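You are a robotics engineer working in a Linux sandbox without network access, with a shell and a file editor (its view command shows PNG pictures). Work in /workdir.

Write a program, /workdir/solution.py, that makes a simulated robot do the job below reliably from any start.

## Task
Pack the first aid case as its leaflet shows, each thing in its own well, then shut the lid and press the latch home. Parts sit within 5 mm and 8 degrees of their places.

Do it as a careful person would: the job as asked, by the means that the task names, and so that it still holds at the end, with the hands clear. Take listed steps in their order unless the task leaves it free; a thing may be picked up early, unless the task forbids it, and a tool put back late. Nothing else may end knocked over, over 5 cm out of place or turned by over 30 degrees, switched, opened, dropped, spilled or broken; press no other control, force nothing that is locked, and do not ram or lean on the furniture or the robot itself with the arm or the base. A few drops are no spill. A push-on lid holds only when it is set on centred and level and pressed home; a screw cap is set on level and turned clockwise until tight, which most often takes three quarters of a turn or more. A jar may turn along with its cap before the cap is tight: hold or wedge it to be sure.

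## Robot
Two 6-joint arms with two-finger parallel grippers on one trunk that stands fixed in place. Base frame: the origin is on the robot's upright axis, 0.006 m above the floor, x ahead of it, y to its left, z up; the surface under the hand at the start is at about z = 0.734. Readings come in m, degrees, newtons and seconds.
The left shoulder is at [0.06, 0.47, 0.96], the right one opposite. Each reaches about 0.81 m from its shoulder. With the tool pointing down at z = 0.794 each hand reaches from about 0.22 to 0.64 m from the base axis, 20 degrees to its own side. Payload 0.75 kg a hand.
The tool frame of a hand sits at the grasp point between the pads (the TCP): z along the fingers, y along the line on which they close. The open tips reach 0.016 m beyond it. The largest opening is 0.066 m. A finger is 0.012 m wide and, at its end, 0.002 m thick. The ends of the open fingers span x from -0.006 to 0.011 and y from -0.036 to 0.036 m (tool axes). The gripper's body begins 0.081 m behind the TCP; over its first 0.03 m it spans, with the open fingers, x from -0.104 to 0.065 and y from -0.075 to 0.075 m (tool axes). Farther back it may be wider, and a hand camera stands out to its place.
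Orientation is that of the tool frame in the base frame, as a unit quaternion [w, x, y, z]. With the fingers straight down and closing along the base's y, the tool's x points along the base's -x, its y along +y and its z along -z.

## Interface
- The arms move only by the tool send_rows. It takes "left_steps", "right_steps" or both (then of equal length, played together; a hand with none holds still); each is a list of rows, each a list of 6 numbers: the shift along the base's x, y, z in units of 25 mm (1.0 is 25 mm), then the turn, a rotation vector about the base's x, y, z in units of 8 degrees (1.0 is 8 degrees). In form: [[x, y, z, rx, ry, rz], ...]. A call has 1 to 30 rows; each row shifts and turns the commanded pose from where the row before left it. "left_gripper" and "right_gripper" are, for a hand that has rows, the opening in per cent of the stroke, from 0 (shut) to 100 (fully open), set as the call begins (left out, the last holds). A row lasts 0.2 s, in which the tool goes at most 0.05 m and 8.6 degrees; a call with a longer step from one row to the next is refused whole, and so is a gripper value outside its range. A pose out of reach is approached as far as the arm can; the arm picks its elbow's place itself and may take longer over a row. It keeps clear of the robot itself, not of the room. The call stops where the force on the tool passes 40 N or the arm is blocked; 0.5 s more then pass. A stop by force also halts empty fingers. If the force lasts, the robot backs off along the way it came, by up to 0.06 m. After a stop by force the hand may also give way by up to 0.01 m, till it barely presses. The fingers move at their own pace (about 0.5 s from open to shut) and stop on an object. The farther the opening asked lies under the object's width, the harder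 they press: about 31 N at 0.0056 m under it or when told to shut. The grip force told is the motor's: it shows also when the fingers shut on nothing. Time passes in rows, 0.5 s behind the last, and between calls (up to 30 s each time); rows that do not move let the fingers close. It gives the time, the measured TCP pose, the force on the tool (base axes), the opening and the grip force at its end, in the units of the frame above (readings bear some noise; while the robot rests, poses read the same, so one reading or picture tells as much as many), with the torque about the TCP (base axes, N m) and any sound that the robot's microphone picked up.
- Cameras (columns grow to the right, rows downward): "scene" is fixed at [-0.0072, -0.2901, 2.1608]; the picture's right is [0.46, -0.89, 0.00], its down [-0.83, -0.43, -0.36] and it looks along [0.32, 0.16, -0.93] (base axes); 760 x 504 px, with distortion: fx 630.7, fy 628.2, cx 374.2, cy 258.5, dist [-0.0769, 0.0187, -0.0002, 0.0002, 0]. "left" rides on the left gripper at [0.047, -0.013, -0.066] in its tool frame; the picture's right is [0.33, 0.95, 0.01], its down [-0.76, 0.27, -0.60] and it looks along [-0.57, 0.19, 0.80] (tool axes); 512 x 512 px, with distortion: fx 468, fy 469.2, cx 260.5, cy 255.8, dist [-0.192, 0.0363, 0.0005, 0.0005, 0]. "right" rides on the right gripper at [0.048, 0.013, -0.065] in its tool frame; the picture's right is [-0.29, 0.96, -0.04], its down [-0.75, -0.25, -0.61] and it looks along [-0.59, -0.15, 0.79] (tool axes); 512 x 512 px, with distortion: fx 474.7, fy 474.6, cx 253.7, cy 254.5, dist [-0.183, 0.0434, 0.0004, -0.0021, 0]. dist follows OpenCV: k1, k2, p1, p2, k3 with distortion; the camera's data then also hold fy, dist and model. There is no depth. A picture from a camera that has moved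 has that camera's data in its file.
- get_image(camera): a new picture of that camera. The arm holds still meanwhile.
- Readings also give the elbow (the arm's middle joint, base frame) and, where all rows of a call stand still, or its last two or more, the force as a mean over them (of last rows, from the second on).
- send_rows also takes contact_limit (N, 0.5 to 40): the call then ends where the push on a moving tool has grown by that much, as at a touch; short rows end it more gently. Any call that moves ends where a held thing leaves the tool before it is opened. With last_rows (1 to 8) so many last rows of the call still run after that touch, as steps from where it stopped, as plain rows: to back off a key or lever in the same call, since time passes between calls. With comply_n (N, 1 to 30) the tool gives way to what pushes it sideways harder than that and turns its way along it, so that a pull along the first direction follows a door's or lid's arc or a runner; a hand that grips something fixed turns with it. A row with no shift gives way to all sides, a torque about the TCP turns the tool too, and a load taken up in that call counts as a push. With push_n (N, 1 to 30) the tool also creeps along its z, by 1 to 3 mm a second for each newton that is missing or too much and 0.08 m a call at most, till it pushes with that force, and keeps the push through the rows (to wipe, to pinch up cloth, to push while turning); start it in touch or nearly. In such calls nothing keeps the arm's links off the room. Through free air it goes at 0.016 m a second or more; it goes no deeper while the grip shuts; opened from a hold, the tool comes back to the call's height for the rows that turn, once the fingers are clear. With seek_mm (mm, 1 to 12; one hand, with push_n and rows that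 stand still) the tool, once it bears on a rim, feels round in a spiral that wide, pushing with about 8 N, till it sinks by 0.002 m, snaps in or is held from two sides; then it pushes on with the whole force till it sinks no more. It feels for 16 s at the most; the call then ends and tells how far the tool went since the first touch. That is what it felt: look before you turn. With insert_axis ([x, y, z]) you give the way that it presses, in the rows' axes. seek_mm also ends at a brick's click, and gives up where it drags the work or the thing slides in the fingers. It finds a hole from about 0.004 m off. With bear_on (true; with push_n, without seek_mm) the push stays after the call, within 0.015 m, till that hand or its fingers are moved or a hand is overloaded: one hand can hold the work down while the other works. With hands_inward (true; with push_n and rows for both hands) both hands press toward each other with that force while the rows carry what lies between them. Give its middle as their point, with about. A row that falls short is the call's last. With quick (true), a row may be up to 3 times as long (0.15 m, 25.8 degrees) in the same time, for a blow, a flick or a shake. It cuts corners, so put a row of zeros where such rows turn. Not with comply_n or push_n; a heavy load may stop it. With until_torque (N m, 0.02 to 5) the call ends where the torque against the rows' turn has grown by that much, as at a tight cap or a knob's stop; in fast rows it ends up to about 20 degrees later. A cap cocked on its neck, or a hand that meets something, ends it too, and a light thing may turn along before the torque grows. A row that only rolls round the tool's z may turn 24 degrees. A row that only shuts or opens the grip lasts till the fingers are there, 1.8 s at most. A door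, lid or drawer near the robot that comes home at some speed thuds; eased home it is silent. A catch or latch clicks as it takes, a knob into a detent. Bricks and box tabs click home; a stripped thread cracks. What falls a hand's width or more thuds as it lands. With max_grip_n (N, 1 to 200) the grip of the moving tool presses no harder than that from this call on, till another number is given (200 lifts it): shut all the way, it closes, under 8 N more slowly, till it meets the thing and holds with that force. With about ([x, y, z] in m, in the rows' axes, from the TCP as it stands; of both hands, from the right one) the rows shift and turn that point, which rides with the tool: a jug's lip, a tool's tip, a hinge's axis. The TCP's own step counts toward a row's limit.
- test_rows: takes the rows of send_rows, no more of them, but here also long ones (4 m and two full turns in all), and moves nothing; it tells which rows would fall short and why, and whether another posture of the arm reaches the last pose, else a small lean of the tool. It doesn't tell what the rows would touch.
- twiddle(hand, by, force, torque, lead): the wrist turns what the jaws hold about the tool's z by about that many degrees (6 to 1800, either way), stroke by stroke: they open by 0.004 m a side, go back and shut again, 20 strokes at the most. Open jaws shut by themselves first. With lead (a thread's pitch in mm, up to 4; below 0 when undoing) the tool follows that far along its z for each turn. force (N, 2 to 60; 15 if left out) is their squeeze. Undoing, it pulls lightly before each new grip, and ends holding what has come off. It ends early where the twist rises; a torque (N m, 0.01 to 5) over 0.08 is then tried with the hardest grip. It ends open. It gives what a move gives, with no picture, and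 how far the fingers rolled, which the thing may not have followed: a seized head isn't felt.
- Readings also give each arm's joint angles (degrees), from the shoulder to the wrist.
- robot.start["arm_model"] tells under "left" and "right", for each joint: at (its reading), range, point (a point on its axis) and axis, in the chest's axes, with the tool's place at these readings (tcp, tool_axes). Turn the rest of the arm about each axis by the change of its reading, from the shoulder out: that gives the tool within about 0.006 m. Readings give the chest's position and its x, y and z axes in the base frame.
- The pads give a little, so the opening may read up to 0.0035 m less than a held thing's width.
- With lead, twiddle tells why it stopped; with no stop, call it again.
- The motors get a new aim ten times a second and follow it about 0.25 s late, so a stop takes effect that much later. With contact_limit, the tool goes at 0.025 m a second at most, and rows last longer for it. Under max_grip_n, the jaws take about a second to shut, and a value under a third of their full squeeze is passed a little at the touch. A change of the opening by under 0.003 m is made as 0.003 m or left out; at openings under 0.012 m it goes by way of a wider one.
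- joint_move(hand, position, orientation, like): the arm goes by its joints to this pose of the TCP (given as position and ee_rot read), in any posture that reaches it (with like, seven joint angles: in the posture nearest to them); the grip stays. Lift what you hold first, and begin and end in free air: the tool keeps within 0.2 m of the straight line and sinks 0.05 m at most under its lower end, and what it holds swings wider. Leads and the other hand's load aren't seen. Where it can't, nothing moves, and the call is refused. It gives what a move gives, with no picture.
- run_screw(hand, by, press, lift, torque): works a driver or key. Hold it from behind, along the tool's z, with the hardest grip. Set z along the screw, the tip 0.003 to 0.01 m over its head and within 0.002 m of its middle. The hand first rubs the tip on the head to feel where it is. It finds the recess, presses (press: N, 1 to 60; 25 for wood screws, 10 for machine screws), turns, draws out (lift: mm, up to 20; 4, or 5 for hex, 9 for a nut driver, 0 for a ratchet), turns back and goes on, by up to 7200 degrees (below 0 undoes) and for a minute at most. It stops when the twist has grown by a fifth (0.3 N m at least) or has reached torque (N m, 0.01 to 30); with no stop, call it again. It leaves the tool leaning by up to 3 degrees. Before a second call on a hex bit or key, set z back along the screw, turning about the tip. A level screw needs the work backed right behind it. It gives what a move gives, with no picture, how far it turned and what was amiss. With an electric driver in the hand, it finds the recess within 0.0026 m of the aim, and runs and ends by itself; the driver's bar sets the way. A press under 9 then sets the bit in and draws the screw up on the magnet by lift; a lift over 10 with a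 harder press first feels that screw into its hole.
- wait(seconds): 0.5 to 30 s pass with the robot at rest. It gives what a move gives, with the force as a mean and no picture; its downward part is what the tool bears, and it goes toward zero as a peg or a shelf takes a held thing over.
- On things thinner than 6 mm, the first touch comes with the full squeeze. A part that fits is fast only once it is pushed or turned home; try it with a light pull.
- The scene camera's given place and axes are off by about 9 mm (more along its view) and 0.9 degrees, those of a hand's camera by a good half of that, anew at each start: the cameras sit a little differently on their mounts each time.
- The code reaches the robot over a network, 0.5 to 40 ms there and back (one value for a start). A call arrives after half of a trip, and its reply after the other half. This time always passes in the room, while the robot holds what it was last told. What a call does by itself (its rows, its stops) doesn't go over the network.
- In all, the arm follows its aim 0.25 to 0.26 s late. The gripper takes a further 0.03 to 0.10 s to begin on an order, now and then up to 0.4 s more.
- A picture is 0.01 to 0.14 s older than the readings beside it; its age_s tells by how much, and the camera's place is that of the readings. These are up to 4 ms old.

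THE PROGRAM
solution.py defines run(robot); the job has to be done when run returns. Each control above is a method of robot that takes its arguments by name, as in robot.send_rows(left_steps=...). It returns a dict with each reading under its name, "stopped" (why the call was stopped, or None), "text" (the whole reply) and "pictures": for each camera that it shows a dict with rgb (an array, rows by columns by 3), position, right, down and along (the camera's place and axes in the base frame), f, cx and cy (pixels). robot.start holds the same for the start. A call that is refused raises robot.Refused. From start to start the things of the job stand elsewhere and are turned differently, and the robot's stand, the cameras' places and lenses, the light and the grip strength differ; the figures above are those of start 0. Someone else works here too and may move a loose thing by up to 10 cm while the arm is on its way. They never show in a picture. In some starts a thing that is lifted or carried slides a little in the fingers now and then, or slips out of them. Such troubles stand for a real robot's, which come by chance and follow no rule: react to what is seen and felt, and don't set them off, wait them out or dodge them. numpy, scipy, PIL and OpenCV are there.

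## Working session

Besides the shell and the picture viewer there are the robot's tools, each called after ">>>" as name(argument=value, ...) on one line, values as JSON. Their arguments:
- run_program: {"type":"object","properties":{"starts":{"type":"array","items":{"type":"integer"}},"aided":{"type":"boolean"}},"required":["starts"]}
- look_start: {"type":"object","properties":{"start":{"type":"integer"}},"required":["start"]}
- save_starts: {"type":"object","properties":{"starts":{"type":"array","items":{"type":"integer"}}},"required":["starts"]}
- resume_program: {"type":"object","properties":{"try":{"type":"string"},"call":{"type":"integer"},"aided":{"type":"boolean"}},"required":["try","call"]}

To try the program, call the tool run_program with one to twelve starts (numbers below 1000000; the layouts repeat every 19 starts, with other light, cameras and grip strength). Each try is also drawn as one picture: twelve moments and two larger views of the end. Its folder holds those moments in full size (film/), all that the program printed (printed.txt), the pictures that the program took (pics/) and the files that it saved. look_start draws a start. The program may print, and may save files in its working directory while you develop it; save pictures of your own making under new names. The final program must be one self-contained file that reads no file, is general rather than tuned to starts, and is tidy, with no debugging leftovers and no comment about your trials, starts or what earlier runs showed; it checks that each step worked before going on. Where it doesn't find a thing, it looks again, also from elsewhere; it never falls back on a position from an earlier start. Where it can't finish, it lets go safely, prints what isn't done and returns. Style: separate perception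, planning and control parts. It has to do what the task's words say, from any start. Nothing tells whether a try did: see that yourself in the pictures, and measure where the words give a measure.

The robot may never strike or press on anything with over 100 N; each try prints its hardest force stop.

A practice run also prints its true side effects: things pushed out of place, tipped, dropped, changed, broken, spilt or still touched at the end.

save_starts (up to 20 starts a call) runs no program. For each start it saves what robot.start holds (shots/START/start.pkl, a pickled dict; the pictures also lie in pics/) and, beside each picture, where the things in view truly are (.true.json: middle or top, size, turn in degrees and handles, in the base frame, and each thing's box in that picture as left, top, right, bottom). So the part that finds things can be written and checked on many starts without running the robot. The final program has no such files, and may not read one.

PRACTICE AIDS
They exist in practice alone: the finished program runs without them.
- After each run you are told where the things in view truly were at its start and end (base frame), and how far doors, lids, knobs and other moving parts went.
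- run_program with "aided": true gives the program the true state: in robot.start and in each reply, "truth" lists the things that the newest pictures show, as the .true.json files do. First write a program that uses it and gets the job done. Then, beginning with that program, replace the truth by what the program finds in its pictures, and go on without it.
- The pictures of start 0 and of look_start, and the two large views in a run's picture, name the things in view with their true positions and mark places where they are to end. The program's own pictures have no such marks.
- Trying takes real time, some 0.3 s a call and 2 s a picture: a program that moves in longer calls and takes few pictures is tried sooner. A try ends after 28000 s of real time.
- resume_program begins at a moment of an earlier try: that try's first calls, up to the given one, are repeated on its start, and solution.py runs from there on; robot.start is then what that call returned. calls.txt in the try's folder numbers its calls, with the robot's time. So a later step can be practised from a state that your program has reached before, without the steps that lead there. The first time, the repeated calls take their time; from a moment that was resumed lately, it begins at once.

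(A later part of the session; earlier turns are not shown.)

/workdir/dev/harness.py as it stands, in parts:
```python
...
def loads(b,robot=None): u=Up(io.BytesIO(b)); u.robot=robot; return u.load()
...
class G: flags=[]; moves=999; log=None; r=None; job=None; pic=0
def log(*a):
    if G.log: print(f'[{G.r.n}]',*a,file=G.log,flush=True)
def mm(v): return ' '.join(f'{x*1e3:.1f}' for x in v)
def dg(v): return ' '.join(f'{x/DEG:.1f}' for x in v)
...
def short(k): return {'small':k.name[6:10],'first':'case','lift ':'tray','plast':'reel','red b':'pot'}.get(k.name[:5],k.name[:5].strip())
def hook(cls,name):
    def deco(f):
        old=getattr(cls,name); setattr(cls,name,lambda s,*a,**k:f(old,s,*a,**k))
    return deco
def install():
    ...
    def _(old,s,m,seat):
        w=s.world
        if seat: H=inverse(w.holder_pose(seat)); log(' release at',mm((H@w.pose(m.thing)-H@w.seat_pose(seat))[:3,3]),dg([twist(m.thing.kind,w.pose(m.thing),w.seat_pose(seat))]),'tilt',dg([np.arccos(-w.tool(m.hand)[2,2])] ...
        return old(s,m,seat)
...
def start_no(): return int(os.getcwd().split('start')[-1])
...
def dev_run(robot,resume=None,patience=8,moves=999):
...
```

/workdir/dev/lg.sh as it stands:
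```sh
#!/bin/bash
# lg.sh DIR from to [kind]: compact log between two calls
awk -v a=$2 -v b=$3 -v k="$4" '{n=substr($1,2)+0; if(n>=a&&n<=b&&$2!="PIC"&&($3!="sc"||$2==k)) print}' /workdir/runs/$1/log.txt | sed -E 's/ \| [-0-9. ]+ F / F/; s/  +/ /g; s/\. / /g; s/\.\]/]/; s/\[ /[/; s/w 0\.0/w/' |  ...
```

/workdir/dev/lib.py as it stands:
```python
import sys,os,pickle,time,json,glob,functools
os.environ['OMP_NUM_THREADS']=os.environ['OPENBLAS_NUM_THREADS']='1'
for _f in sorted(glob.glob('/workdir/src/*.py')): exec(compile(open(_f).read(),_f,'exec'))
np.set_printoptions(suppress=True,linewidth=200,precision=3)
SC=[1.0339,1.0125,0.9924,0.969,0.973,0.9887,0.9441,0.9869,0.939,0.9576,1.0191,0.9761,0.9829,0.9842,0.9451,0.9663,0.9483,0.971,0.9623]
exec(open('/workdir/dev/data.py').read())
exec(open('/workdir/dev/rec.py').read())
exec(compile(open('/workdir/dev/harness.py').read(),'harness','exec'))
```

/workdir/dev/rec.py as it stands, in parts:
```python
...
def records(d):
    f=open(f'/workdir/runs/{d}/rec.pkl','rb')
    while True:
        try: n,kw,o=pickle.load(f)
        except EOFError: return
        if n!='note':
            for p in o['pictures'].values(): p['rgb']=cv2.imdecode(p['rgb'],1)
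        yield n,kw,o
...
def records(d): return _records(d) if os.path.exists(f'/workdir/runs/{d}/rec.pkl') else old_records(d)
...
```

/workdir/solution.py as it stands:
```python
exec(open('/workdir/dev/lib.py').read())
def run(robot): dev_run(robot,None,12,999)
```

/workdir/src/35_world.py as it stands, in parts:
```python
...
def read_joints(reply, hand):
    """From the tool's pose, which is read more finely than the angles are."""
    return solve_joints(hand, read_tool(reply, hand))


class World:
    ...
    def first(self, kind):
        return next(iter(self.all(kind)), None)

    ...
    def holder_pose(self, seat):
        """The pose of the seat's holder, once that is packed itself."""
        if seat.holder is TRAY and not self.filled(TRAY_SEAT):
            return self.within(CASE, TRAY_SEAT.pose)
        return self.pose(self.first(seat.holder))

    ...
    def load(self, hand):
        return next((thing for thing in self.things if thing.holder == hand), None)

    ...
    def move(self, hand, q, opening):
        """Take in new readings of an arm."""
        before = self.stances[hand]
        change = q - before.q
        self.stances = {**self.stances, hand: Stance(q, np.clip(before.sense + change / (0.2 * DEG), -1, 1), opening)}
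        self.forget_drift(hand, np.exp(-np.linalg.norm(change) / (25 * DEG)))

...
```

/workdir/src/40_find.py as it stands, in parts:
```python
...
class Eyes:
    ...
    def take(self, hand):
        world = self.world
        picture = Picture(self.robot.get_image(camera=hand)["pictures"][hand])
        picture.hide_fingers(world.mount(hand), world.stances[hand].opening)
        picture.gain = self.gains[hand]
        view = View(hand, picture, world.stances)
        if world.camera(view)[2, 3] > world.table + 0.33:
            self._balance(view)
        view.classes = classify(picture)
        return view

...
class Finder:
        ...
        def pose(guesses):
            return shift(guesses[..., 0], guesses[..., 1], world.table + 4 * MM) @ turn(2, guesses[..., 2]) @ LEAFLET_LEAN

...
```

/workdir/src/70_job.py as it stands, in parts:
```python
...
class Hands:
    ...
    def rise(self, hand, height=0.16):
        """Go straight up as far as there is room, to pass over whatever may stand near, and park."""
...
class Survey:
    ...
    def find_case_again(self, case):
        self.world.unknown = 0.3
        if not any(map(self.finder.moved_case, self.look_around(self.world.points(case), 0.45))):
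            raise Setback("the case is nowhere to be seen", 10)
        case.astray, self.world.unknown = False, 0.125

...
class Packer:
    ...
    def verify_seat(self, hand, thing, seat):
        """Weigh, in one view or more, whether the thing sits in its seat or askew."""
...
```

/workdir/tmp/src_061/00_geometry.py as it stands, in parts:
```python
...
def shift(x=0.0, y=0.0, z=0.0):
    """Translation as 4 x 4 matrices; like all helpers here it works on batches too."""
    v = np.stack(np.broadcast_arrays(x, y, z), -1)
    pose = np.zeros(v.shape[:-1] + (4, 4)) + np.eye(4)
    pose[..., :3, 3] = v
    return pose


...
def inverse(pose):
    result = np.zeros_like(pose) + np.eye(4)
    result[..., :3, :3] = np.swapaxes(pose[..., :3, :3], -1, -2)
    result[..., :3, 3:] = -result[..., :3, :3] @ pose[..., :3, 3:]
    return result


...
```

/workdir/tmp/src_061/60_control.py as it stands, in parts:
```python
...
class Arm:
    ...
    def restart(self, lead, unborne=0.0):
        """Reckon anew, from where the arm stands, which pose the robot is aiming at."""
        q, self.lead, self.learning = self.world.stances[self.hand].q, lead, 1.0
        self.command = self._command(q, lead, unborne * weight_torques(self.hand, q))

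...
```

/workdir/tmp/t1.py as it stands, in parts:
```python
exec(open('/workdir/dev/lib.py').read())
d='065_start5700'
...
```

```bash
cd /workdir && cat > dev/t_release.py <<'E'
exec(open('/workdir/dev/lib.py').read())
import re
for d in sys.argv[1:]:
    d=os.path.basename(d); s=int(d.split('start')[1]); sc=SC[s%19]
    L=open(f'/workdir/runs/{d}/log.txt').read().split('\n'); want={}; wit=0
    for l in L:
        if 'MOVE' in l: wit=0
        if 'PIC' in l and 'witness' in l: wit+=1
        if 'release at' in l: want[int(l[1:l.index(']')])]=wit
    for n,kw,o in records(d):
        if n=='get_image': last=o; h=kw['camera']
        elif n=='note' and kw=='view' and o['n'] in want:
            w=loads(o['world']); t=w.load(h)
            if not t or t.kind not in (WHITE_CARTON,PURPLE_CARTON,POT,YELLOW_CARTON): continue
            T={x['name']:x for x in last.get('truth',[])}
            if t.kind.name not in T or CASE.name not in T: continue
            c=T[CASE.name]; Hc=w.pose(w.first(CASE))
            rel_true=Hc[:3,:3].T@(np.array(T[t.kind.name]['centre'])-c['centre'])+np.array([0,3.1,45.8])*MM*sc
            rel_est=(inverse(Hc)@w.pose(t))[:3,3]
            print(short(t.kind),d,h[0],want[o['n']],mm(rel_true-rel_est),'tilt',T[t.kind.name].get('tilt',0),dg([np.arccos(w.pose(t)[2,2])]))
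E
python3 dev/t_release.py runs/061* runs/065* | sort > tmp/release.txt; cat tmp/release.txt
```

```text
pot 061_start3804 r 0 0.5 -0.1 0.9 tilt 0 0.3
pot 061_start3805 r 0 -0.4 0.6 0.5 tilt 4 3.7
pot 061_start3808 l 1 -0.1 0.2 -0.0 tilt 5 3.8
pot 061_start3809 r 0 0.8 0.5 0.3 tilt 4 4.0
pot 061_start3812 r 0 -0.1 -0.3 -0.0 tilt 0 0.1
pot 061_start3815 r 0 -0.0 0.2 1.0 tilt 9 8.4
pot 061_start3816 l 1 0.3 0.4 0.2 tilt 5 3.9
pot 065_start5700 r 1 0.4 1.0 0.9 tilt 4 4.2
pot 065_start5701 r 0 0.5 0.2 0.1 tilt 4 4.1
pot 065_start5702 l 1 0.2 0.5 0.6 tilt 3 0.1
pot 065_start5703 l 0 0.2 0.2 0.4 tilt 5 4.4
pot 065_start5706 r 0 -0.1 1.3 0.3 tilt 4 3.9
pot 065_start5707 l 0 -0.2 -1.1 2.3 tilt 3 4.0
pot 065_start5718 r 0 -1.0 1.5 1.2 tilt 4 4.6
purpl 061_start3804 r 0 0.4 1.2 1.5 tilt 9 7.9
purpl 061_start3805 r 0 1.1 0.7 0.3 tilt 8 8.1
purpl 061_start3808 r 0 -0.7 1.3 1.6 tilt 8 8.3
purpl 061_start3809 l 0 0.5 1.1 1.7 tilt 5 4.1
purpl 061_start3812 r 0 -0.5 -0.4 1.4 tilt 8 7.9
purpl 061_start3815 r 0 -1.6 0.5 2.3 tilt 3 4.0
purpl 061_start3816 r 0 0.3 -0.1 0.9 tilt 7 8.0
purpl 065_start5700 l 0 0.0 1.2 1.4 tilt 8 8.1
purpl 065_start5701 l 0 -0.9 1.6 2.4 tilt 9 8.2
purpl 065_start5702 r 0 0.2 1.1 2.6 tilt 8 8.2
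purpl 065_start5703 r 0 0.2 0.5 1.9 tilt 3 4.2
purpl 065_start5706 r 0 0.8 1.7 0.9 tilt 8 7.6
purpl 065_start5707 l 0 -0.8 -0.2 2.9 tilt 5 3.8
purpl 065_start5718 l 0 -0.9 1.4 2.0 tilt 9 8.0
white 061_start3804 r 0 0.3 1.0 2.3 tilt 12 11.8
white 061_start3805 r 4 13.0 -5.0 74.5 tilt 4 0.1
white 061_start3808 r 1 -2.3 1.6 2.2 tilt 12 12.1
white 061_start3809 r 0 0.5 1.2 1.1 tilt 12 12.1
white 061_start3812 r 1 -1.1 -0.4 2.1 tilt 12 11.9
white 061_start3815 r 1 1.1 -0.1 1.6 tilt 12 11.9
white 061_start3816 r 0 1.3 1.0 3.5 tilt 14 12.1
white 065_start5700 l 0 0.3 1.5 1.8 tilt 12 12.1
white 065_start5701 r 0 0.4 3.0 2.2 tilt 12 12.0
white 065_start5702 r 0 0.1 1.8 1.3 tilt 12 12.2
white 065_start5703 r 1 -2.0 -3.6 3.4 tilt 13 12.1
white 065_start5706 r 1 0.1 1.5 0.3 tilt 12 12.4
white 065_start5707 r 0 1.4 -1.9 0.5 tilt 12 12.0
white 065_start5718 r 1 -0.7 0.7 0.9 tilt 12 12.2
```

```bash
cd /workdir && cat dev/stubs.sh; sed -n 160,295p src/70_job.py
```

```text
#!/bin/bash
# stubs.sh DIR:CALL ...
L=""; for a in "$@"; do L="$L('${a%:*}',${a#*:}),"; done
cat > /workdir/solution.py <<E
exec(open('/workdir/dev/lib.py').read())
def run(robot): dev_run(robot,[$L],${PAT:-12},${MOVES:-999})
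E
            view = self.hands.look_at(hand, wanted[left == (hand == "left")], distance, effort=0.05)
            if view:
                views.append(view)
                seen += self.eyes.in_sight(view, area)
                yield view

    def search(self, views):
        """Find all that is missing on the table, and make sure of each thing by a closer look."""
        world = self.world
        area = carry(shift(z=world.table + 0.015) @ world.desk, np.mgrid[-0.33:0.25:0.03, -0.58:0.59:0.03, 0:1].reshape(3, -1).T)
        area, case = area[world.over_desk(area)], world.pose(world.first(CASE))
        behind_lid = carry(case, np.mgrid[-0.12:0.13:0.03, 0.13:0.21:0.035, 0.01:0.06:0.04].reshape(3, -1).T)
        for distance in (0.42, 0.38, 0.33, 0.28):
            if world.missing():
                views = views or [*self.sweep(area, [], distance, 10), *self.look_around(behind_lid, 0.3)]
                self.make_sure(self.finder.things(world.missing(), views, ON_TABLE))
                views.clear()
            if world.missing() and distance < 0.35:
                self.find_fallen(case[:3, 3])
        if world.missing():
            raise Setback("not found: " + ", ".join(kind.name for kind in world.missing()), 7)

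    def look_around(self, points, distance):
        """Yields views of the points from four different sides."""
        places = []
        for hand in sorted(2 * HANDS):
            self.hands.park(other_hand(hand))
            if view := self.hands.look_at(hand, points, distance, unlike=places):
                places.append(self.world.camera(view)[:3, 3])
                yield view

    def find_case_again(self, case):
        self.world.unknown = 0.3
        if not any(map(self.finder.moved_case, self.look_around(self.world.points(case), 0.45))):
            raise Setback("the case is nowhere to be seen", 10)
        case.astray, self.world.unknown = False, 0.125

    def find_again(self, thing):
        """Look for a thing around where it was; if that fails, it counts as missing."""
        world, kind = self.world, thing.kind
        place, contents = world.pose(thing)[:3, 3] * [1, 1, 0], world.contents(thing)
        world.things = [other for other in world.things if other is not thing and other not in contents]
        around = np.mgrid[-0.12:0.13:0.03, -0.12:0.13:0.03, 0:1].reshape(3, -1).T
        around = around[np.linalg.norm(around, axis=1) < 0.135] + place + (world.table + 0.015) * Z
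        world.unknown = 0.125
        self.make_sure(map(self.study, self.finder.things([kind], list(self.sweep(around, [], 0.32, 4)), ON_TABLE)))
        if kind in world.missing():
            self.find_fallen(place)
        for other in contents:
            other.holder = world.first(kind) if other.holder is thing else other.holder
        world.things += contents * bool(world.first(kind))

    def find_fallen(self, place):
        """Look near a place for missing things that lie in or on others."""
        world, case = self.world, self.world.first(CASE)
        points = np.mgrid[-0.09:0.1:0.03, -0.09:0.1:0.03, 0:1].reshape(3, -1).T + (*place[:2], world.table + 0.08)
        views = []
        for view in self.look_around(points, 0.28):
            self.eyes.confirm(view, case)
            views.append(view)
        self.make_sure(map(self.study, self.finder.things(world.missing(), views, TUMBLED, place)))
        for thing, seat in itertools.product(world.things, SEATS):
            if seat.kind is thing.kind and not thing.seat and seat.takes(world.pose(thing), world.seat_pose(seat)):
                world.put(thing, world.pose(thing), doubt(*seat.play), world.first(seat.holder))
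                thing.seat = seat

    def study(self, thing):
        """A thing that has fallen may lean on others: see from all sides whether such a pose fits clearly better."""
        world = self.world
        if views := list(self.look_around(world.points(thing), 0.25)):
            believed = inverse(world.frame(None)) @ world.pose(thing)
            mark, pose = self.eyes.best_fit(views, thing, believed, TUMBLED)
            if mark > max(1.18 * self.eyes.suppose(views, thing, believed, ON_TABLE)[0], 0.35):
                world.put(thing, world.frame(None) @ pose, TUMBLED / 3)
        return thing

    def make_sure(self, things):
        world, waiting = self.world, sorted(things, key=lambda thing: self.world.pose(thing)[1, 3])
        doubted = []
        while waiting:
            first = waiting[0]
            place = world.pose(first)[:3, 3]
            group = [thing for thing in waiting
                     if np.linalg.norm(world.pose(thing)[:3, 3] - place) < 0.15 and first not in doubted]
            hand = HANDS[int(place[1] < 0)]
            self.hands.park(other_hand(hand))
            view = self.hands.look_at(hand, np.vstack([world.points(thing, most=20) for thing in group + [first]]), 0.26)
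            if view:
                self.eyes.confirm(view, world.first(CASE))
                for thing in [thing for thing in waiting if self.eyes.certain(view, thing)]:
                    waiting.remove(thing)
                    if thing.kind.prints and not self.read_print(thing, view) and thing.kind is WHITE_CARTON:
                        world.things.remove(thing)
            if first in waiting and first in doubted:
                waiting.remove(first)
                world.things.remove(first)
            doubted.append(first)

    def read_print(self, thing, view):
        """Find by its print which way up a carton is, as its outline doesn't show that; tells whether any print shows."""
        world, twins = self.world, thing.kind.lookalikes
        marks = 0.05 * (world.pose(thing) @ twins)[:, 2, 2]
        for view in itertools.chain([view], self.look_around(world.points(thing), 0.22)):
            if (match := self.eyes.examine(view, thing)) and match.score > 0.3:
                marks += [self.eyes.legibility(view, thing, match.pose @ twin) for twin in twins]
            if np.diff(np.sort(marks))[-1] > 0.25:
                break
        twin = twins[marks.argmax()]
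        heights = np.abs([thing.anchor[2, :3], (thing.anchor @ twin)[2, :3]]) @ thing.kind.shape.half
        thing.anchor = shift(z=heights[1] - heights[0]) @ thing.anchor @ twin
        return marks.max() > 0.2


class Packer:
    """Carries out single moves of things."""

    def __init__(self, world, hands, eyes, planner):
        self.world, self.hands, self.eyes, self.planner = world, hands, eyes, planner
        self.widths = dict.fromkeys(HANDS, 0.0)  # of what each hand gripped last

    def review(self, view, thing):
        """Check the case and the loose things in a view; tells whether `thing` is where it should be."""
        world = self.world
        others = [other for other in world.things if other is not thing and (other.holder is None or other.kind is TRAY)]
        for other in others:
            self.eyes.confirm(view, other)
        return self.eyes.confirm(view, thing)

    def straddle(self, move, within=1.3 * MM):
        """Bring the open jaws around a thing, looking at it from afar and once more from close by."""
        world, hands, hand, thing = self.world, self.hands, move.hand, move.thing
        hands.park(other_hand(hand))
        planned = world.pose(thing)
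        world.loosen(thing, doubt(2, 2, 0, 0, 0, 2))
        view = hands.look_at(hand, world.points(thing), 0.13 + 1.5 * thing.kind.shape.reach,
                             near=solve_joints(hand, planned @ move.grip), effort=1.0, slant=(0, 60))
```

```bash
cd /workdir && cat > dev/miss.py <<'E'
exec(open('/workdir/dev/lib.py').read())
# start: (dir, call, offset in mm)
PLAN={5718:('065_start5718',161,None),5703:('065_start5703',125,(-4.5,0)),5707:('065_start5707',122,(4.5,0)),5701:('065_start5701',130,(0,4.5)),3809:('061_start3809',161,(-4.5,0))}
PLAN.update(globals().get('EXTRA',{}))
def run(robot):
    d,n,off=PLAN[start_no()]; G.miss=off
    @hook(PackingPlanner,'placing')
    def _(old,s,t,w,goal):
        p=old(s,t,w,goal)
        if G.miss and p is not None and isinstance(goal,Seat): p=shift(*s.world.holder_pose(goal)[:3,:2]@G.miss*MM)@p
        return p
    @hook(Packer,'let_go')
    def _(old,s,m,seat):
        if seat: G.miss=None
        return old(s,m,seat)
    if off is None:
        G.first=True
        @hook(Job,'work')
        def _(old,s):
            if G.first:
                G.first=False; w=s.world
                for h in HANDS: w.move(h,read_joints(robot.start,h),robot.start[h+'_width']); s.hands.arms[h].restart(np.zeros(6),0.3)
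                for h in HANDS: s.hands.rise(h)
                s.survey.find_case_again(w.first(CASE)); w.unknown=0
                t=w.first(PURPLE_CARTON); G.thing=t; s.packer.verify_seat('left',t,t.seat)
            return old(s)
    dev_run(robot,(d,n),globals().get('PAT',5),globals().get('MOVES',4))
E
echo "exec(open('/workdir/dev/miss.py').read())" > solution.py; sed -n 172,176p runs/064_start5718/calls.txt
```

```text
172 554.1 s send_rows
173 554.1 s get_image
174 556.4 s send_rows
175 561.9 s send_rows
176 563.7 s send_rows
```

>>> resume_program(try="064_start5718", call=171, aided=true)

```text
start 5718: the program ran to its end; ended at 783 s after 62 calls; force stops 0; side effects: fa case is still touched; fa lozenges is still touched; picture: runs/066_start5718/film.png
truly, at the start (base frame, m): first aid case middle [0.466, -0.052, 0.778], turned -89.0 degrees; white dressing carton middle [0.612, -0.419, 0.749], turned -4.0 degrees; purple lozenge carton middle [0.556, 0.37, 0.756], turned 92.0 degrees; yellow plaster carton middle [0.571, 0.299, 0.769], turned -43.0 degrees; small saline bottle middle [0.603, 0.1, 0.789], turned 48.0 degrees; small antiseptic bottle middle [0.606, 0.17, 0.789], turned 26.0 degrees; red balm pot middle [0.395, -0.308, 0.754], turned -22.0 degrees; long crepe bandage middle [0.479, 0.178, 0.746]; long crepe bandage middle [0.294, 0.239, 0.746]; long crepe bandage middle [0.353, 0.166, 0.746]; lift out tray middle [0.474, -0.49, 0.745], turned 120.0 degrees; short crepe bandage middle [0.601, -0.231, 0.744]; plaster tape reel middle [0.28, 0.311, 0.745], turned 113.0 degrees; plaster tape reel middle [0.604, -0.167, 0.745], turned 110.0 degrees; green latch middle [0.616, -0.049, 0.99], turned to 70.0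 degrees (shut 0.0, open 80.0); case lid middle [0.602, -0.049, 0.895], turned to 110.0 degrees (shut 0.0, open 110.0)
truly, at the end (base frame, m): first aid case middle [0.433, -0.037, 0.778], turned -75.0 degrees; white dressing carton middle [0.407, 0.047, 0.754], turned -75.0 degrees; purple lozenge carton middle [0.453, 0.001, 0.768], turned 105.0 degrees; yellow plaster carton middle [0.571, 0.299, 0.769], turned -43.0 degrees; small saline bottle middle [0.603, 0.1, 0.789], turned 48.0 degrees; small antiseptic bottle middle [0.606, 0.17, 0.789], turned 26.0 degrees; red balm pot middle [0.395, -0.308, 0.754], turned -22.0 degrees; long crepe bandage middle [0.479, 0.178, 0.746]; long crepe bandage middle [0.294, 0.239, 0.746]; long crepe bandage middle [0.353, 0.166, 0.746]; lift out tray middle [0.474, -0.49, 0.745], turned 120.0 degrees; short crepe bandage middle [0.601, -0.231, 0.744]; plaster tape reel middle [0.28, 0.311, 0.745], turned 113.0 degrees; plaster tape reel middle [0.604, -0.167, 0.745], turned 110.0 degrees; green case handle middle [0.57, -0.001, 0.867], turned to 0.1 degrees (shut 0.0, open 90.0); case lid middle [0.564, -0.001, 0.895], turned to 110.0 degrees (shut 0.0, open 110.0)
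truly, parts that move: green latch turns from 0 (shut) to 80 (open) degrees: 70 at the start, 70 to 70 on the way, 70 at the end; case lid turns from 0 (shut) to 110 (open) degrees: 110 at the start, 110 to 110 on the way, 110 at the end; green case handle turns from 0 (shut) to 90 (open) degrees: 0 at the start, 0 to 0.1 on the way, 0.1 at the end
172:the purple lozenge carton sits askew@[] | 182:the grip on the purple lozenge carton failed@['pick', 'seize'] | 194:the grip on the purple lozenge carton failed@['pick', 'seize'] | 212:the grip on the purple lozenge carton failed@['pick', 'seize'] | 223:the grip on the purple lozenge carton failed@['pick', 'seize'] | purpl 2.7,0.9,6.0/33.0! | purpl 2.7,0.9,6.0/32.0! | purpl 3.7,0.7,6.0/31.0! | purpl 2.7,0.9,6.0/30.0! 223 102
```

>>> resume_program(try="065_start5703", call=125, aided=true)

```text
start 5703: the program ran to its end; ended at 798 s after 137 calls; force stops 0; side effects: none; picture: runs/067_start5703/film.png
truly, at the start (base frame, m): first aid case middle [0.487, -0.025, 0.782], turned 161.0 degrees; white dressing carton middle [0.309, -0.461, 0.753], turned -35.0 degrees; purple lozenge carton middle [0.557, -0.29, 0.759], turned 95.0 degrees; yellow plaster carton middle [0.559, 0.448, 0.773], turned -39.0 degrees; small saline bottle middle [0.338, 0.207, 0.792], turned -55.0 degrees; small antiseptic bottle middle [0.678, 0.261, 0.792], turned 3.0 degrees; red balm pot middle [0.577, 0.332, 0.757], turned -176.0 degrees; long crepe bandage middle [0.292, 0.388, 0.749]; long crepe bandage middle [0.433, 0.481, 0.749]; long crepe bandage middle [0.531, 0.197, 0.749]; lift out tray middle [0.355, -0.264, 0.749], turned -179.0 degrees; short crepe bandage middle [0.367, 0.347, 0.747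]; plaster tape reel middle [0.426, -0.465, 0.748], turned -86.0 degrees; plaster tape reel middle [0.486, -0.412, 0.748], turned 111.0 degrees; green latch middle [0.438, -0.167, 0.995], turned to 70.0 degrees (shut 0.0, open 80.0); case lid middle [0.443, -0.154, 0.899], turned to 110.0 degrees (shut 0.0, open 110.0)
truly, at the end (base frame, m): first aid case middle [0.375, -0.039, 0.782], turned -173.0 degrees; white dressing carton middle [0.463, -0.026, 0.758], turned 8.0 degrees; purple lozenge carton middle [0.414, -0.064, 0.765], turned -174.0 degrees; yellow plaster carton middle [0.32, -0.045, 0.778], turned -173.0 degrees; small saline bottle middle [0.338, 0.207, 0.792], turned -55.0 degrees; small antiseptic bottle middle [0.678, 0.261, 0.792], turned 3.0 degrees; red balm pot middle [0.405, 0.001, 0.762], turned 158.0 degrees; long crepe bandage middle [0.292, 0.388, 0.749]; long crepe bandage middle [0.365, -0.086, 0.788]; long crepe bandage middle [0.531, 0.197, 0.749]; lift out tray middle [0.355, -0.264, 0.749], turned -179.0 degrees; short crepe bandage middle [0.367, 0.347, 0.747]; plaster tape reel middle [0.426, -0.465, 0.748], turned -86.0 degrees; plaster tape reel middle [0.486, -0.412, 0.748], turned 111.0 degrees; case lid middle [0.392, -0.175, 0.899], turned to 110.0 degrees (shut 0.0, open 110.0); green case handle middle [0.392, -0.18, 0.871], turned to 0.0 degrees (shut 0.0, open 90.0)
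truly, parts that move: green latch turns from 0 (shut) to 80 (open) degrees: 70 at the start, 70 to 70 on the way, 70 at the end; case lid turns from 0 (shut) to 110 (open) degrees: 110 at the start, 110 to 110 on the way, 110 at the end; green case handle turns from 0 (shut) to 90 (open) degrees: 0 at the start, 0 to 0 on the way, 0 at the end
StopIteration() 262 89
```

>>> resume_program(try="065_start5707", call=122, aided=true)

```text
start 5707: the program ran to its end; ended at 787 s after 139 calls; force stops 0; side effects: none; picture: runs/068_start5707/film.png
truly, at the start (base frame, m): first aid case middle [0.5, 0.062, 0.796], turned 165.0 degrees; white dressing carton middle [0.499, -0.309, 0.767], turned -7.0 degrees; purple lozenge carton middle [0.55, 0.352, 0.774], turned 4.0 degrees; yellow plaster carton middle [0.432, -0.421, 0.787], turned 34.0 degrees; small saline bottle middle [0.436, 0.468, 0.807], turned 17.0 degrees; small antiseptic bottle middle [0.442, 0.342, 0.807], turned -56.0 degrees; red balm pot middle [0.385, 0.334, 0.771], turned -2.0 degrees; long crepe bandage middle [0.313, 0.228, 0.763]; long crepe bandage middle [0.295, 0.355, 0.763]; long crepe bandage middle [0.614, 0.446, 0.763]; lift out tray middle [0.373, -0.251, 0.763], turned -81.0 degrees; short crepe bandage middle [0.248, 0.448, 0.761]; plaster tape reel middle [0.327, -0.397, 0.762], turned -120.0 degrees; plaster tape reel middle [0.593, -0.161, 0.762], turned -97.0 degrees; green latch middle [0.46, -0.087, 1.014], turned to 70.0 degrees (shut 0.0, open 80.0); case lid middle [0.464, -0.073, 0.916], turned to 110.0 degrees (shut 0.0, open 110.0)
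truly, at the end (base frame, m): first aid case middle [0.384, -0.039, 0.796], turned -170.0 degrees; white dressing carton middle [0.472, -0.02, 0.772], turned -171.0 degrees; purple lozenge carton middle [0.423, -0.061, 0.779], turned 10.0 degrees; yellow plaster carton middle [0.327, -0.045, 0.793], turned -170.0 degrees; small saline bottle middle [0.436, 0.468, 0.807], turned 17.0 degrees; small antiseptic bottle middle [0.442, 0.342, 0.807], turned -56.0 degrees; red balm pot middle [0.413, 0.004, 0.777], turned -25.0 degrees; long crepe bandage middle [0.313, 0.228, 0.763]; long crepe bandage middle [0.295, 0.355, 0.763]; long crepe bandage middle [0.375, -0.087, 0.803]; lift out tray middle [0.373, -0.251, 0.763], turned -81.0 degrees; short crepe bandage middle [0.248, 0.448, 0.761]; plaster tape reel middle [0.593, -0.161, 0.762], turned -97.0 degrees; case lid middle [0.407, -0.176, 0.916], turned to 110.0 degrees (shut 0.0, open 110.0); green case handle middle [0.407, -0.182, 0.888], turned to 0.0 degrees (shut 0.0, open 90.0); green latch middle [0.409, -0.19, 1.014], turned to 70.0 degrees (shut 0.0, open 80.0)
truly, parts that move: green latch turns from 0 (shut) to 80 (open) degrees: 70 at the start, 70 to 70 on the way, 70 at the end; case lid turns from 0 (shut) to 110 (open) degrees: 110 at the start, 110 to 110 on the way, 110 at the end; green case handle turns from 0 (shut) to 90 (open) degrees: 0 at the start, 0 to 0 on the way, 0 at the end
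StopIteration() 261 105
```

>>> resume_program(try="065_start5701", call=130, aided=true)

```text
start 5701: the program ran to its end; ended at 706 s after 114 calls; force stops 0; side effects: none; picture: runs/069_start5701/film.png
truly, at the start (base frame, m): first aid case middle [0.46, -0.057, 0.784], turned -80.0 degrees; white dressing carton middle [0.505, -0.453, 0.754], turned 130.0 degrees; purple lozenge carton middle [0.364, 0.341, 0.761], turned -84.0 degrees; yellow plaster carton middle [0.547, 0.125, 0.775], turned 77.0 degrees; small saline bottle middle [0.421, 0.17, 0.795], turned 67.0 degrees; small antiseptic bottle middle [0.28, 0.094, 0.795], turned 39.0 degrees; red balm pot middle [0.525, -0.284, 0.758], turned 18.0 degrees; long crepe bandage middle [0.46, 0.305, 0.75]; long crepe bandage middle [0.26, 0.269, 0.75]; long crepe bandage middle [0.589, 0.304, 0.75]; lift out tray middle [0.401, -0.305, 0.75], turned -85.0 degrees; short crepe bandage middle [0.357, 0.263, 0.748]; plaster tape reel middle [0.565, -0.363, 0.749], turned -148.0 degrees; plaster tape reel middle [0.634, -0.154, 0.749], turned -99.0 degrees; green latch middle [0.615, -0.029, 1.007], turned to 70.0 degrees (shut 0.0, open 80.0); case lid middle [0.601, -0.032, 0.907], turned to 110.0 degrees (shut 0.0, open 110.0)
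truly, at the end (base frame, m): first aid case middle [0.405, -0.061, 0.784], turned -106.0 degrees; white dressing carton middle [0.428, 0.028, 0.759], turned -106.0 degrees; purple lozenge carton middle [0.444, -0.034, 0.766], turned 74.0 degrees; yellow plaster carton middle [0.388, -0.116, 0.78], turned 74.0 degrees; small saline bottle middle [0.421, 0.17, 0.795], turned 67.0 degrees; small antiseptic bottle middle [0.28, 0.094, 0.795], turned 39.0 degrees; red balm pot middle [0.378, -0.015, 0.764], turned -3.0 degrees; long crepe bandage middle [0.46, 0.305, 0.75]; long crepe bandage middle [0.26, 0.269, 0.75]; long crepe bandage middle [0.589, 0.304, 0.75]; lift out tray middle [0.401, -0.305, 0.75], turned -85.0 degrees; short crepe bandage middle [0.357, 0.263, 0.748]; plaster tape reel middle [0.565, -0.363, 0.749], turned -148.0 degrees; plaster tape reel middle [0.634, -0.154, 0.749], turned -99.0 degrees; case lid middle [0.543, -0.1, 0.907], turned to 110.0 degrees (shut 0.0, open 110.0); green case handle middle [0.548, -0.103, 0.878], turned to 0.1 degrees (shut 0.0, open 90.0)
truly, parts that move: green latch turns from 0 (shut) to 80 (open) degrees: 70 at the start, 70 to 70 on the way, 70 at the end; case lid turns from 0 (shut) to 110 (open) degrees: 110 at the start, 110 to 110 on the way, 110 at the end; green case handle turns from 0 (shut) to 90 (open) degrees: 0 at the start, 0 to 0.1 on the way, 0.1 at the end
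186:the yellow plaster carton is not where it should b@['seize', 'straddle'] | StopIteration() | yello -276.0,88.3,-6.5/3.0! 244 60
```

```bash
cd /workdir && for d in 067 068 069; do grep -m1 "release at" runs/${d}*/log.txt; grep -m1 "DONE purpl" runs/${d}*/log.txt; done; dev/lg.sh 066_start5718 160 200 purpl | cut -c1-160 | head -70; sed -n 150,166p runs/064_start5718/calls.txt
```

```text
[146]  release at -4.1 0.5 23.0 0.3 tilt 3.6
[154] DONE purpl r seat c6 [-0.1 0.8 -0.7 / 1.0] TRUE purpl -0.2,0.9,-1.2/1.0 ''
[141]  release at 2.3 0.7 26.8 4.1 tilt 32.3
[147] DONE purpl l seat c6 [1.6 -0.3 -1.2 / 0.6] TRUE purpl 1.5,-0.8,-0.7/0.0 ''
[150]  release at -3.4 2.8 13.9 7.6 tilt 18.2
[156] DONE purpl l seat c5 [0.9 0.4 -0.8 / 0.6] TRUE purpl 0.4,0.1,-1.5/0.0 ''
[162] move r rise by -0.0 -0.0 60.0 miss 0.1 -0.7 -9.5 F[-2 -3 -8] w658 
[168] suppose 1 0.34 -1.1 1.0 0.4 0.5
[168] suppose 1 0.41 0.2 1.0 10.4 2.0
[168] best_fit 1 0.66 9.7 1.6 2.8 42.8
[170] suppose 2 0.34 -1.2 1.1 0.4 0.6
[170] suppose 2 0.42 -0.2 1.1 7.9 2.5
[170] best_fit 2 0.52 -2.9 1.0 2.7 9.6
[172] suppose 3 0.27 -0.9 1.1 0.1 0.6
[172] suppose 3 0.30 -0.3 1.0 8.0 2.8
[172] best_fit 3 0.77 2.7 1.3 -2.3 32.9
[172] SETBACK the purple lozenge carton sits askew []
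[172] MOVE purpl r seat c17 grip (-4.3 10.8 25.4 | 117.9 126.3 45.3) cpu 95
[176] purpl sc 0.79 col 0.96 sh 1.00 n 187 sur 0.8
[177] grip r 66.0 -> 65.8 0.1 
[178] move r straddle by 38.7 -28.7 -33.2 miss 0.4 -1.4 0.7 F[-14 -16 1] w658 
[179] move r straddle by 5.2 6.5 -19.2 miss 0.2 -1.4 1.3 F[-12 -14 4] w658 
[180] purpl sc 0.68 col 0.98 sh 0.98 n 147 sur 3.2
[181] move r settle by -6.1 5.7 -24.7 miss 0.6 0.3 -0.5 F[1 -1 4] w658 
[182] grip r -37.7 -> 43.0 6.0 
[182] DONE purpl r seat c17 [2.6 1.0 4.3 / 32.9] TRUE purpl 2.7,0.9,6.0/33.0! Setback('the grip on the purple lozenge carton faile
[182] SETBACK the grip on the purple lozenge carton failed ['carry_out', 'pick', 'seize']
[183] grip r 59.0 -> 59.2 0.0 
[184] move r withdraw by 0.0 -10.4 48.9 miss -0.3 1.2 -0.4 F[14 16 -6] w592 
[184] MOVE purpl r seat c18 grip (-4.3 10.8 25.4 | 117.9 126.3 45.3) cpu 97
[185] grip r 66.0 -> 66.0 0.1 
[187] purpl sc 0.70 col 0.98 sh 1.00 n 153 sur 3.7
[188] grip r 66.0 -> 66.0 0.2 
[189] move r straddle by 7.0 -15.7 -35.4 miss -0.1 0.6 -0.2 F[15 20 -3] w66 
[190] move r straddle by 4.4 3.3 -29.3 miss 1.5 -0.2 2.0 F[-12 -14 2] w66 
[191] purpl sc 0.67 col 0.99 sh 0.98 n 145 sur 1.3
[192] move r settle by -7.2 5.1 -25.5 miss -2.7 1.3 0.4 F[1 -0 4] w66 
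[193] move r settle by 2.7 -1.3 -0.4 miss -0.2 -0.1 -0.4 F[-12 -15 2] w66 
[194] grip r -37.7 -> 42.0 6.6 
[194] DONE purpl r seat c18 [2.2 0.8 4.2 / 32.5] TRUE purpl 2.7,0.9,6.0/32.0! Setback('the grip on the purple lozenge carton faile
[194] SETBACK the grip on the purple lozenge carton failed ['carry_out', 'pick', 'seize']
[195] grip r 58.0 -> 58.0 0.0 
[196] move r withdraw by -0.0 -10.4 48.9 miss 1.2 0.9 -2.6 F[13 16 -5] w58 
[196] MOVE purpl r seat c18 grip (-4.4 10.8 25.4 | 117.9 126.3 45.3) cpu 99
[197] grip r 66.0 -> 66.0 0.0 
[199] purpl sc 0.63 col 0.99 sh 1.00 n 153 sur 3.9
[200] grip r 66.0 -> 66.0 0.1 
150 503.6 s send_rows
151 503.6 s get_image
152 505.9 s send_rows
153 511.5 s send_rows
154 513.3 s send_rows
155 515.8 s send_rows
156 519.2 s send_rows
157 523.1 s send_rows
158 523.1 s get_image
159 524.2 s send_rows
160 527.8 s send_rows
161 529.5 s send_rows
162 529.6 s get_image
163 531.9 s send_rows
164 537.4 s send_rows
165 538.8 s send_rows
166 541.4 s send_rows
```

```bash
cd /workdir && grep -n "def thin_out" -A8 src/*.py; grep -n "def points" -A6 src/35_world.py; grep -n "class Thing" -B1 -A14 src/35_world.py; grep -n "def put" -A18 src/35_world.py; grep -n "skin" src/10_shape.py; sed -n 330,454p src/55_tasks.py
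```

```text
src/30_edges.py:187:def thin_out(items, most):
src/30_edges.py-188-    return items[np.linspace(0, len(items) - 1, most).astype(int)] if len(items) > most else items
src/30_edges.py-189-
src/30_edges.py-190-
src/30_edges.py-191-def fit_pose(picture, shape, believed, spread, others, up):
src/30_edges.py-192-    """Fits a shape to a picture; gives None where too little of it is in view."""
src/30_edges.py-193-    random, pose = np.random.default_rng(0), believed
src/30_edges.py-194-    for stage in range(4):
src/30_edges.py-195-        mean = to_step(inverse(pose) @ believed)
162:    def points(self, thing, pose=None, most=150):
163-        return carry(self.pose(thing) if pose is None else pose, thin_out(thing.kind.shape.skin, most) * self.scale)
164-
165-    def covers(self):
166-        """Shape and pose of the lid and of the latch."""
167-        if not self.first(CASE):
168-            return []
1-@dataclass(eq=False)
2:class Thing:
3-    kind: Kind
4-    slot: slice  # its six numbers in the world's state
5-    holder: object = None  # None on the table, else a hand or another thing
6-    anchor: np.ndarray = None  # pose in the holder, before the state's correction
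7-    seat: Seat = None  # set once it is packed
8-    astray: bool = False  # it has to be looked for
9-
10-
11-@dataclass
12-class Stance:
13-    """What an arm reads: joint angles, the way each joint last moved, the gripper's opening."""
14-    q: np.ndarray
15-    sense: np.ndarray
16-    opening: float
219:    def put(self, thing, pose, spread, holder=None):
220-        """Believe afresh that the thing is at this pose; `spread` is along the holder's axes."""
221-        frame, stretch = self._holder_frame(holder, self.state, None)
222-        thing.holder, thing.anchor = holder, inverse(frame) @ pose
223-        thing.anchor[:3, 3] /= stretch
224-        self._fade(thing.slot, 0.0, np.zeros(6))
225-        self.loosen(thing, spread)
226-
227-    def loosen(self, thing, spread):
228-        """Allow that the thing has moved; one that is held turns about the pads."""
229-        root = np.diag(spread)
230-        if thing.holder in HANDS:
231-            root[:3, 3:] = np.cross(root[3:, 3:], thing.anchor[:3, 3] - PAD).T
232-        self.covariance[thing.slot, thing.slot] += root @ root.T
233-
234-    def _fade(self, slot, kept, spread):
235-        self.state[slot] *= kept
236-        self.covariance[slot] *= kept
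237-        self.covariance[:, slot] *= kept
96:        self.skin = np.random.default_rng(0).permutation(np.vstack([self.edges] + outlines)[:, :3])
        options = self.packing.options(thing.kind, Obstacles.around(world, gone), [world.pose(thing), *skews],
                                       np.r_[0, [SKEWED] * len(skews)])
        options.check(options.cost, 1500)
        order = np.argsort(options.cost)
        order = order[options.checked[order] & np.isfinite(options.cost[order])]
        order = order[np.sort(np.unique(np.round(options.q[order] / (15 * DEG)), axis=0, return_index=True)[1])]
        best = np.full(len(shifts), HOPELESS)
        for k in np.r_[order[:20], thin_out(order[20:], 40)]:
            hand, worse = HANDS[options.hand[k]], best > options.cost[k] + 0.5
            gap = bulk.clearance(Body(world, hand, options.opening[k]),
                                 inverse(shifts[worse, None]) @ link_frames(hand, options.q[k]))
            best[worse] = np.minimum(best[worse], options.cost[k] + tightness(gap - 4 * MM))
        return best

    def _shapes(self):
        world = self.world
        return [(shape, pose, world.scale) for shape, pose in [(CASE_BULK, world.within(CASE, np.eye(4)))] + world.covers()]

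    def _ways(self):
        """Slides that keep the case on the table and off the walls, with their costs; the first is none."""
        world, here = self.world, self.world.within(CASE, np.eye(4))
        self.facing = heading(here[:3, 0]) if self.facing is None else self.facing
        dx, dy, spin = np.c_[np.zeros(3), np.mgrid[-0.22:0.09:0.02, -0.24:0.25:0.02, -24:25:12].reshape(3, -1)]
        spin = np.r_[0, wrap(self.facing + spin[1:] * DEG - heading(here[:3, 0]))]
        steps = np.c_[np.c_[dx, dy, 0 * dx] @ here[:3, :3], 0 * dx, 0 * dx, spin]
        ways = here @ to_pose(np.linspace(0, 1, 7)[:, None] * steps[:, None]) @ inverse(here)
        outline = np.vstack([carry(pose, thin_out(shape.skin, 60) * scale) for shape, pose, scale in self._shapes()])
        fixed = Obstacles.around(world, world.things)
        holds = self.packing.options(CASE, Obstacles.around(world, world.loose()), [here])
        holds.check(holds.cost, 3000)
        wrists, shoulders = (holds.tool @ shift(z=-WRIST))[:, :3, 3], np.array(list(SHOULDER.values()))[holds.hand]
        free = [k for k, way in enumerate(ways) if np.linalg.norm(steps[k]) > 0.015
                and np.any(np.isfinite(holds.cost) & (self._prying(steps[k], holds) < 1)
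                           & (np.linalg.norm(carry(way[-1], wrists) - shoulders, axis=1) < 0.595))
                and fixed.room(carry(way[2::2], outline)).min() > 0.025
                and carry(inverse(world.desk) @ way[-1], outline[:60])[:, 0].min() > 0.02 - DESK[0]]
        return ways[[0] + free], np.r_[0, (SLIDE + 15 * np.hypot(dx, dy) + 0.06 * np.abs(spin) / DEG)[free]]

    def _estimates(self, ways, urgent):
        """Roughly what packing would cost after each slide, and which things must first make room."""
        world, blocking, helps = self.world, {}, not urgent or LID in urgent
        bulk, goals = Obstacles(self._shapes()), ways[:, -1] @ world.within(CASE, np.eye(4))
        total = risk(self._closing_costs(goals) / 2)
        gone = [thing for thing in world.things if thing.kind is CASE or thing.seat]
        for seat in (seat for seat in SEATS if not world.filled(seat)):
            thing = next(thing for thing in world.all(seat.kind) if thing not in gone)
            gone.append(thing)
            points = world.points(thing, most=30)
            gaps = np.array([bulk.distances(carry(inverse(way), points)).min((1, 2)) for way in ways])
            picking = self._picking_costs(thing, gone + world.all(seat.kind), bulk, ways[:, -1])
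            picking[(gaps < np.minimum(gaps[:, :1] - 3 * MM, [0.012] * 6 + [0.03])).any(1)] = np.inf
            clearing = picking[0] + SET_DOWN if picking[0] < HOPELESS else np.inf
            blocking[thing], picking = picking > clearing, np.minimum(picking, clearing)
            placing = self._placing_costs(thing, seat, goals)
            total = total + risk(np.minimum(picking + placing, np.maximum(picking, HOPELESS)))
            helps = helps | ((seat in urgent) & (np.maximum(picking, placing) < HOPELESS))
        return np.where(helps, total, np.inf), blocking

    def _rehearse(self, way, blockers, urgent, limit):
        """The cost of all work that is left, planned in full, and the moves that make the slide."""
        world, case, moves = self.world, self.world.first(CASE), []
        reserved = [(shape, step @ pose, scale) for shape, pose, scale in self._shapes() for step in way[2::2]]
        for thing in blockers + [case] * (not np.allclose(way[-1], np.eye(4))):
            moves.append(self._slide(case, way[::3] @ world.pose(case)) if thing is case else self.packing.aside(thing, reserved))
            if not moves[-1]:
                return np.inf, []
            world.put(thing, moves[-1].goal, np.zeros(6))
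        closing = self.closing.cost()
        if (closing == np.inf) if LID in urgent else (urgent and not self.packing.packing_move()):
            return np.inf, []
        total = sum(risk(move.cost) for move in moves) + risk(min(closing, HOPELESS / 2))
        for seat in SEATS:
            if total < limit and not world.filled(seat):
                alike = [thing for thing in world.all(seat.kind) if not thing.seat]
                move = next(filter(None, (self.packing.towards(thing, seat, alike) for thing in alike)), None)
                thing, total = (move.thing, total + risk(move.cost)) if move else (alike[0], total + risk(HOPELESS))
                world.put(thing, world.seat_pose(seat), np.zeros(6), world.first(seat.holder))
                thing.seat = seat
        return total, moves

    def moves(self, urgent=()):
        """Moves that clear the way and slide the case; none if it is best left where it is.

        One of the urgent seats, or the lid if that is named, must be within reach afterwards.
        """
        ways, efforts = self._ways()
        estimates, blocking = self._estimates(ways, urgent)
        corners = carry(ways[:, -1] @ self.world.within(CASE, np.eye(4)), np.array([0.13 * X, -0.13 * X]))
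        least, best = np.inf, []
        for attempt in range(25):
            k = (estimates + efforts).argmin()
            if estimates[k] == np.inf or (attempt >= 6 and least < estimates[k] + 10 * attempt):
                break
            with self.world.supposing():
                blockers = [thing for thing in blocking if blocking[thing][k]]
                cost, moves = self._rehearse(ways[k], blockers, urgent, least - efforts[k])
            if cost + efforts[k] < least:
                least, best = cost + efforts[k], moves
            similar = np.linalg.norm(corners - corners[k], axis=-1).max(1) < 0.035 + 0.02 * (cost == np.inf)
            estimates[1:][similar[1:]] = estimates[k] = np.inf
        return best

    def _prying(self, step, holds):
        """How hard the case's friction twists the jaws in each of the holds; at 1 they are about to give."""
        lever = CASE_SPAN ** 2 * step[5] - np.cross(carry(inverse(holds.poses[0]), holds.tool[:, :3, 3]), step[:3])[:, 2]
        weight = 1 + np.mean([self.world.filled(seat) for seat in SEATS])
        strength = np.where(holds.width > WEDGED, 0.045, 0.095)
        return weight * np.abs(lever) / np.linalg.norm([*step[:2], CASE_SPAN * step[5]]) / strength

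    def _slide(self, case, poses):
        """The hold by which one hand can slide the case through the poses."""
        options = self.packing.options(CASE, Obstacles.around(self.world), poses)
        options.check(np.where(options.pose == 0, options.cost, np.inf), 2000)
        options.obstacles = Obstacles.around(self.world, [thing for thing in self.world.things if thing is case or thing.seat])
        options.check(np.where(np.isin(options.hold, options.hold[(options.pose == 0) & np.isfinite(options.cost)]),
                               0, np.inf), 4000)
        table = np.full((len(poses), options.holds), np.inf)
        table[options.pose, options.hold] = options.cost
        prying = self._prying(to_step(inverse(poses[0]) @ poses[-1]), options)
        ranking = np.where((options.pose == 0) & (prying < 1.05), table.max(0)[options.hold] + 2 * prying ** 2, np.inf)
        if not np.isfinite(ranking).any():
            return None
        k = ranking.argmin()
        grip = inverse(poses[0]) @ options.tool[k]
        return Move(case, HANDS[options.hand[k]], grip, grip, options.width[k], poses[-1], ranking[k])
```

```bash
cd /workdir && rm -rf tmp/src_064 && cp -r src tmp/src_064 && sed -n 80,104p src/10_shape.py; sed -n 1,85p src/00_geometry.py; grep -n "def twist" -A10 src/*.py
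```

```text
        for (r0, z0, *_), (r1, z1, colour, _) in zip(profile, profile[1:]):
            band = np.r_[np.array([x, y, r0, z0, r1, z1]) * MM, colour]
            self.bands = np.vstack([self.bands, band])
        for r, z, _, sharp in profile:
            if sharp:
                self.circle(x, y, r, z)
        return self

    def finish(self):
        x, y, r0, z0, r1, z1 = self.bands[:, :6].T
        r = np.maximum(r0, r1)
        corners = np.vstack([self.boxes[:, :3], self.boxes[:, 3:6], np.c_[x - r, y - r, z0],
                             np.c_[x + r, y + r, z1]])
        self.middle, self.half = (corners.max(0) + corners.min(0)) / 2, np.ptp(corners, axis=0) / 2
        self.reach = np.linalg.norm(self.half)
        outlines = [self.edges_from(9 * turn(2, a)[:3, 0])[len(self.edges):] for a in np.arange(4) * np.pi / 4]
        self.skin = np.random.default_rng(0).permutation(np.vstack([self.edges] + outlines)[:, :3])
        return self

    def edges_from(self, eye):
        """The sharp edges and the outlines of the round parts, as seen from `eye`."""
        found = [self.edges]
        for x, y, r0, z0, r1, z1 in self.bands[:, :6]:
            count = int(round(np.hypot(r1 - r0, z1 - z0) / (self.spacing * MM)))
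            if z1 - z0 < MM or count == 0:
"""Packs the first aid case as its leaflet shows, shuts the lid and presses the latch home.

The file has five parts: geometry, models of the robot and the things, perception, planning and
control. Lengths are in metres and angles in radians, except in the models' tables (millimetres).
"""
import itertools
from contextlib import contextmanager, suppress
from dataclasses import dataclass, field

import cv2
import numpy as np
from scipy.sparse.csgraph import dijkstra
from scipy.spatial.transform import Rotation

# ==================================================================================================
# Geometry
# ==================================================================================================

MM = 0.001
DEG = np.pi / 180
X, Y, Z = np.eye(3)


def unit(v):
    return v / np.maximum(np.linalg.norm(v, axis=-1, keepdims=True), 1e-12)


def wrap(angle, period=2 * np.pi):
    return (angle + period / 2) % period - period / 2


def shift(x=0.0, y=0.0, z=0.0):
    """Translation as 4 x 4 matrices; like all helpers here it works on batches too."""
    v = np.stack(np.broadcast_arrays(x, y, z), -1)
    pose = np.zeros(v.shape[:-1] + (4, 4)) + np.eye(4)
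    pose[..., :3, 3] = v
    return pose


def turn(axis, angle):
    """Rotation about coordinate axis number `axis`."""
    i, j = (axis + 1) % 3, (axis + 2) % 3
    pose = np.zeros(np.shape(angle) + (4, 4)) + np.eye(4)
    pose[..., i, i] = pose[..., j, j] = np.cos(angle)
    pose[..., j, i] = np.sin(angle)
    pose[..., i, j] = -pose[..., j, i]
    return pose


def inverse(pose):
    result = np.zeros_like(pose) + np.eye(4)
    result[..., :3, :3] = np.swapaxes(pose[..., :3, :3], -1, -2)
    result[..., :3, 3:] = -result[..., :3, :3] @ pose[..., :3, 3:]
    return result


def to_pose(step):
    """Pose from six numbers: a translation and a rotation vector."""
    step = np.asarray(step, float)
    pose = shift(*np.moveaxis(step[..., :3], -1, 0))
    rotation = Rotation.from_rotvec(step[..., 3:].reshape(-1, 3).copy()).as_matrix()
    pose[..., :3, :3] = rotation.reshape(step.shape[:-1] + (3, 3))
    return pose


def to_step(pose):
    vector = Rotation.from_matrix(pose[..., :3, :3].reshape(-1, 3, 3).copy()).as_rotvec()
    return np.concatenate([pose[..., :3, 3], vector.reshape(pose.shape[:-2] + (3,))], -1)


def carry(pose, points):
    """Points (n, 3) taken through one pose or a batch of poses."""
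    return points @ np.swapaxes(pose[..., :3, :3], -1, -2) + pose[..., None, :3, 3]


def scaled(pose, factor):
    result = pose.copy()
    result[..., :3, 3] *= np.asarray(factor)[..., None]
    return result


def heading(vector):
    return np.arctan2(vector[..., 1], vector[..., 0])


src/40_find.py:432:def twist(kind, a, b):
src/40_find.py-433-    """The angle between two poses of a thing, apart from its symmetry."""
src/40_find.py-434-    turns = (inverse(a) @ b @ kind.symmetry)[:, :3, :3]
src/40_find.py-435-    return np.arccos(np.clip((turns[:, 2, 2] if kind.round else (np.trace(turns, 0, 1, 2) - 1) / 2).max(), -1, 1))
src/40_find.py-436-
src/40_find.py-437-
```

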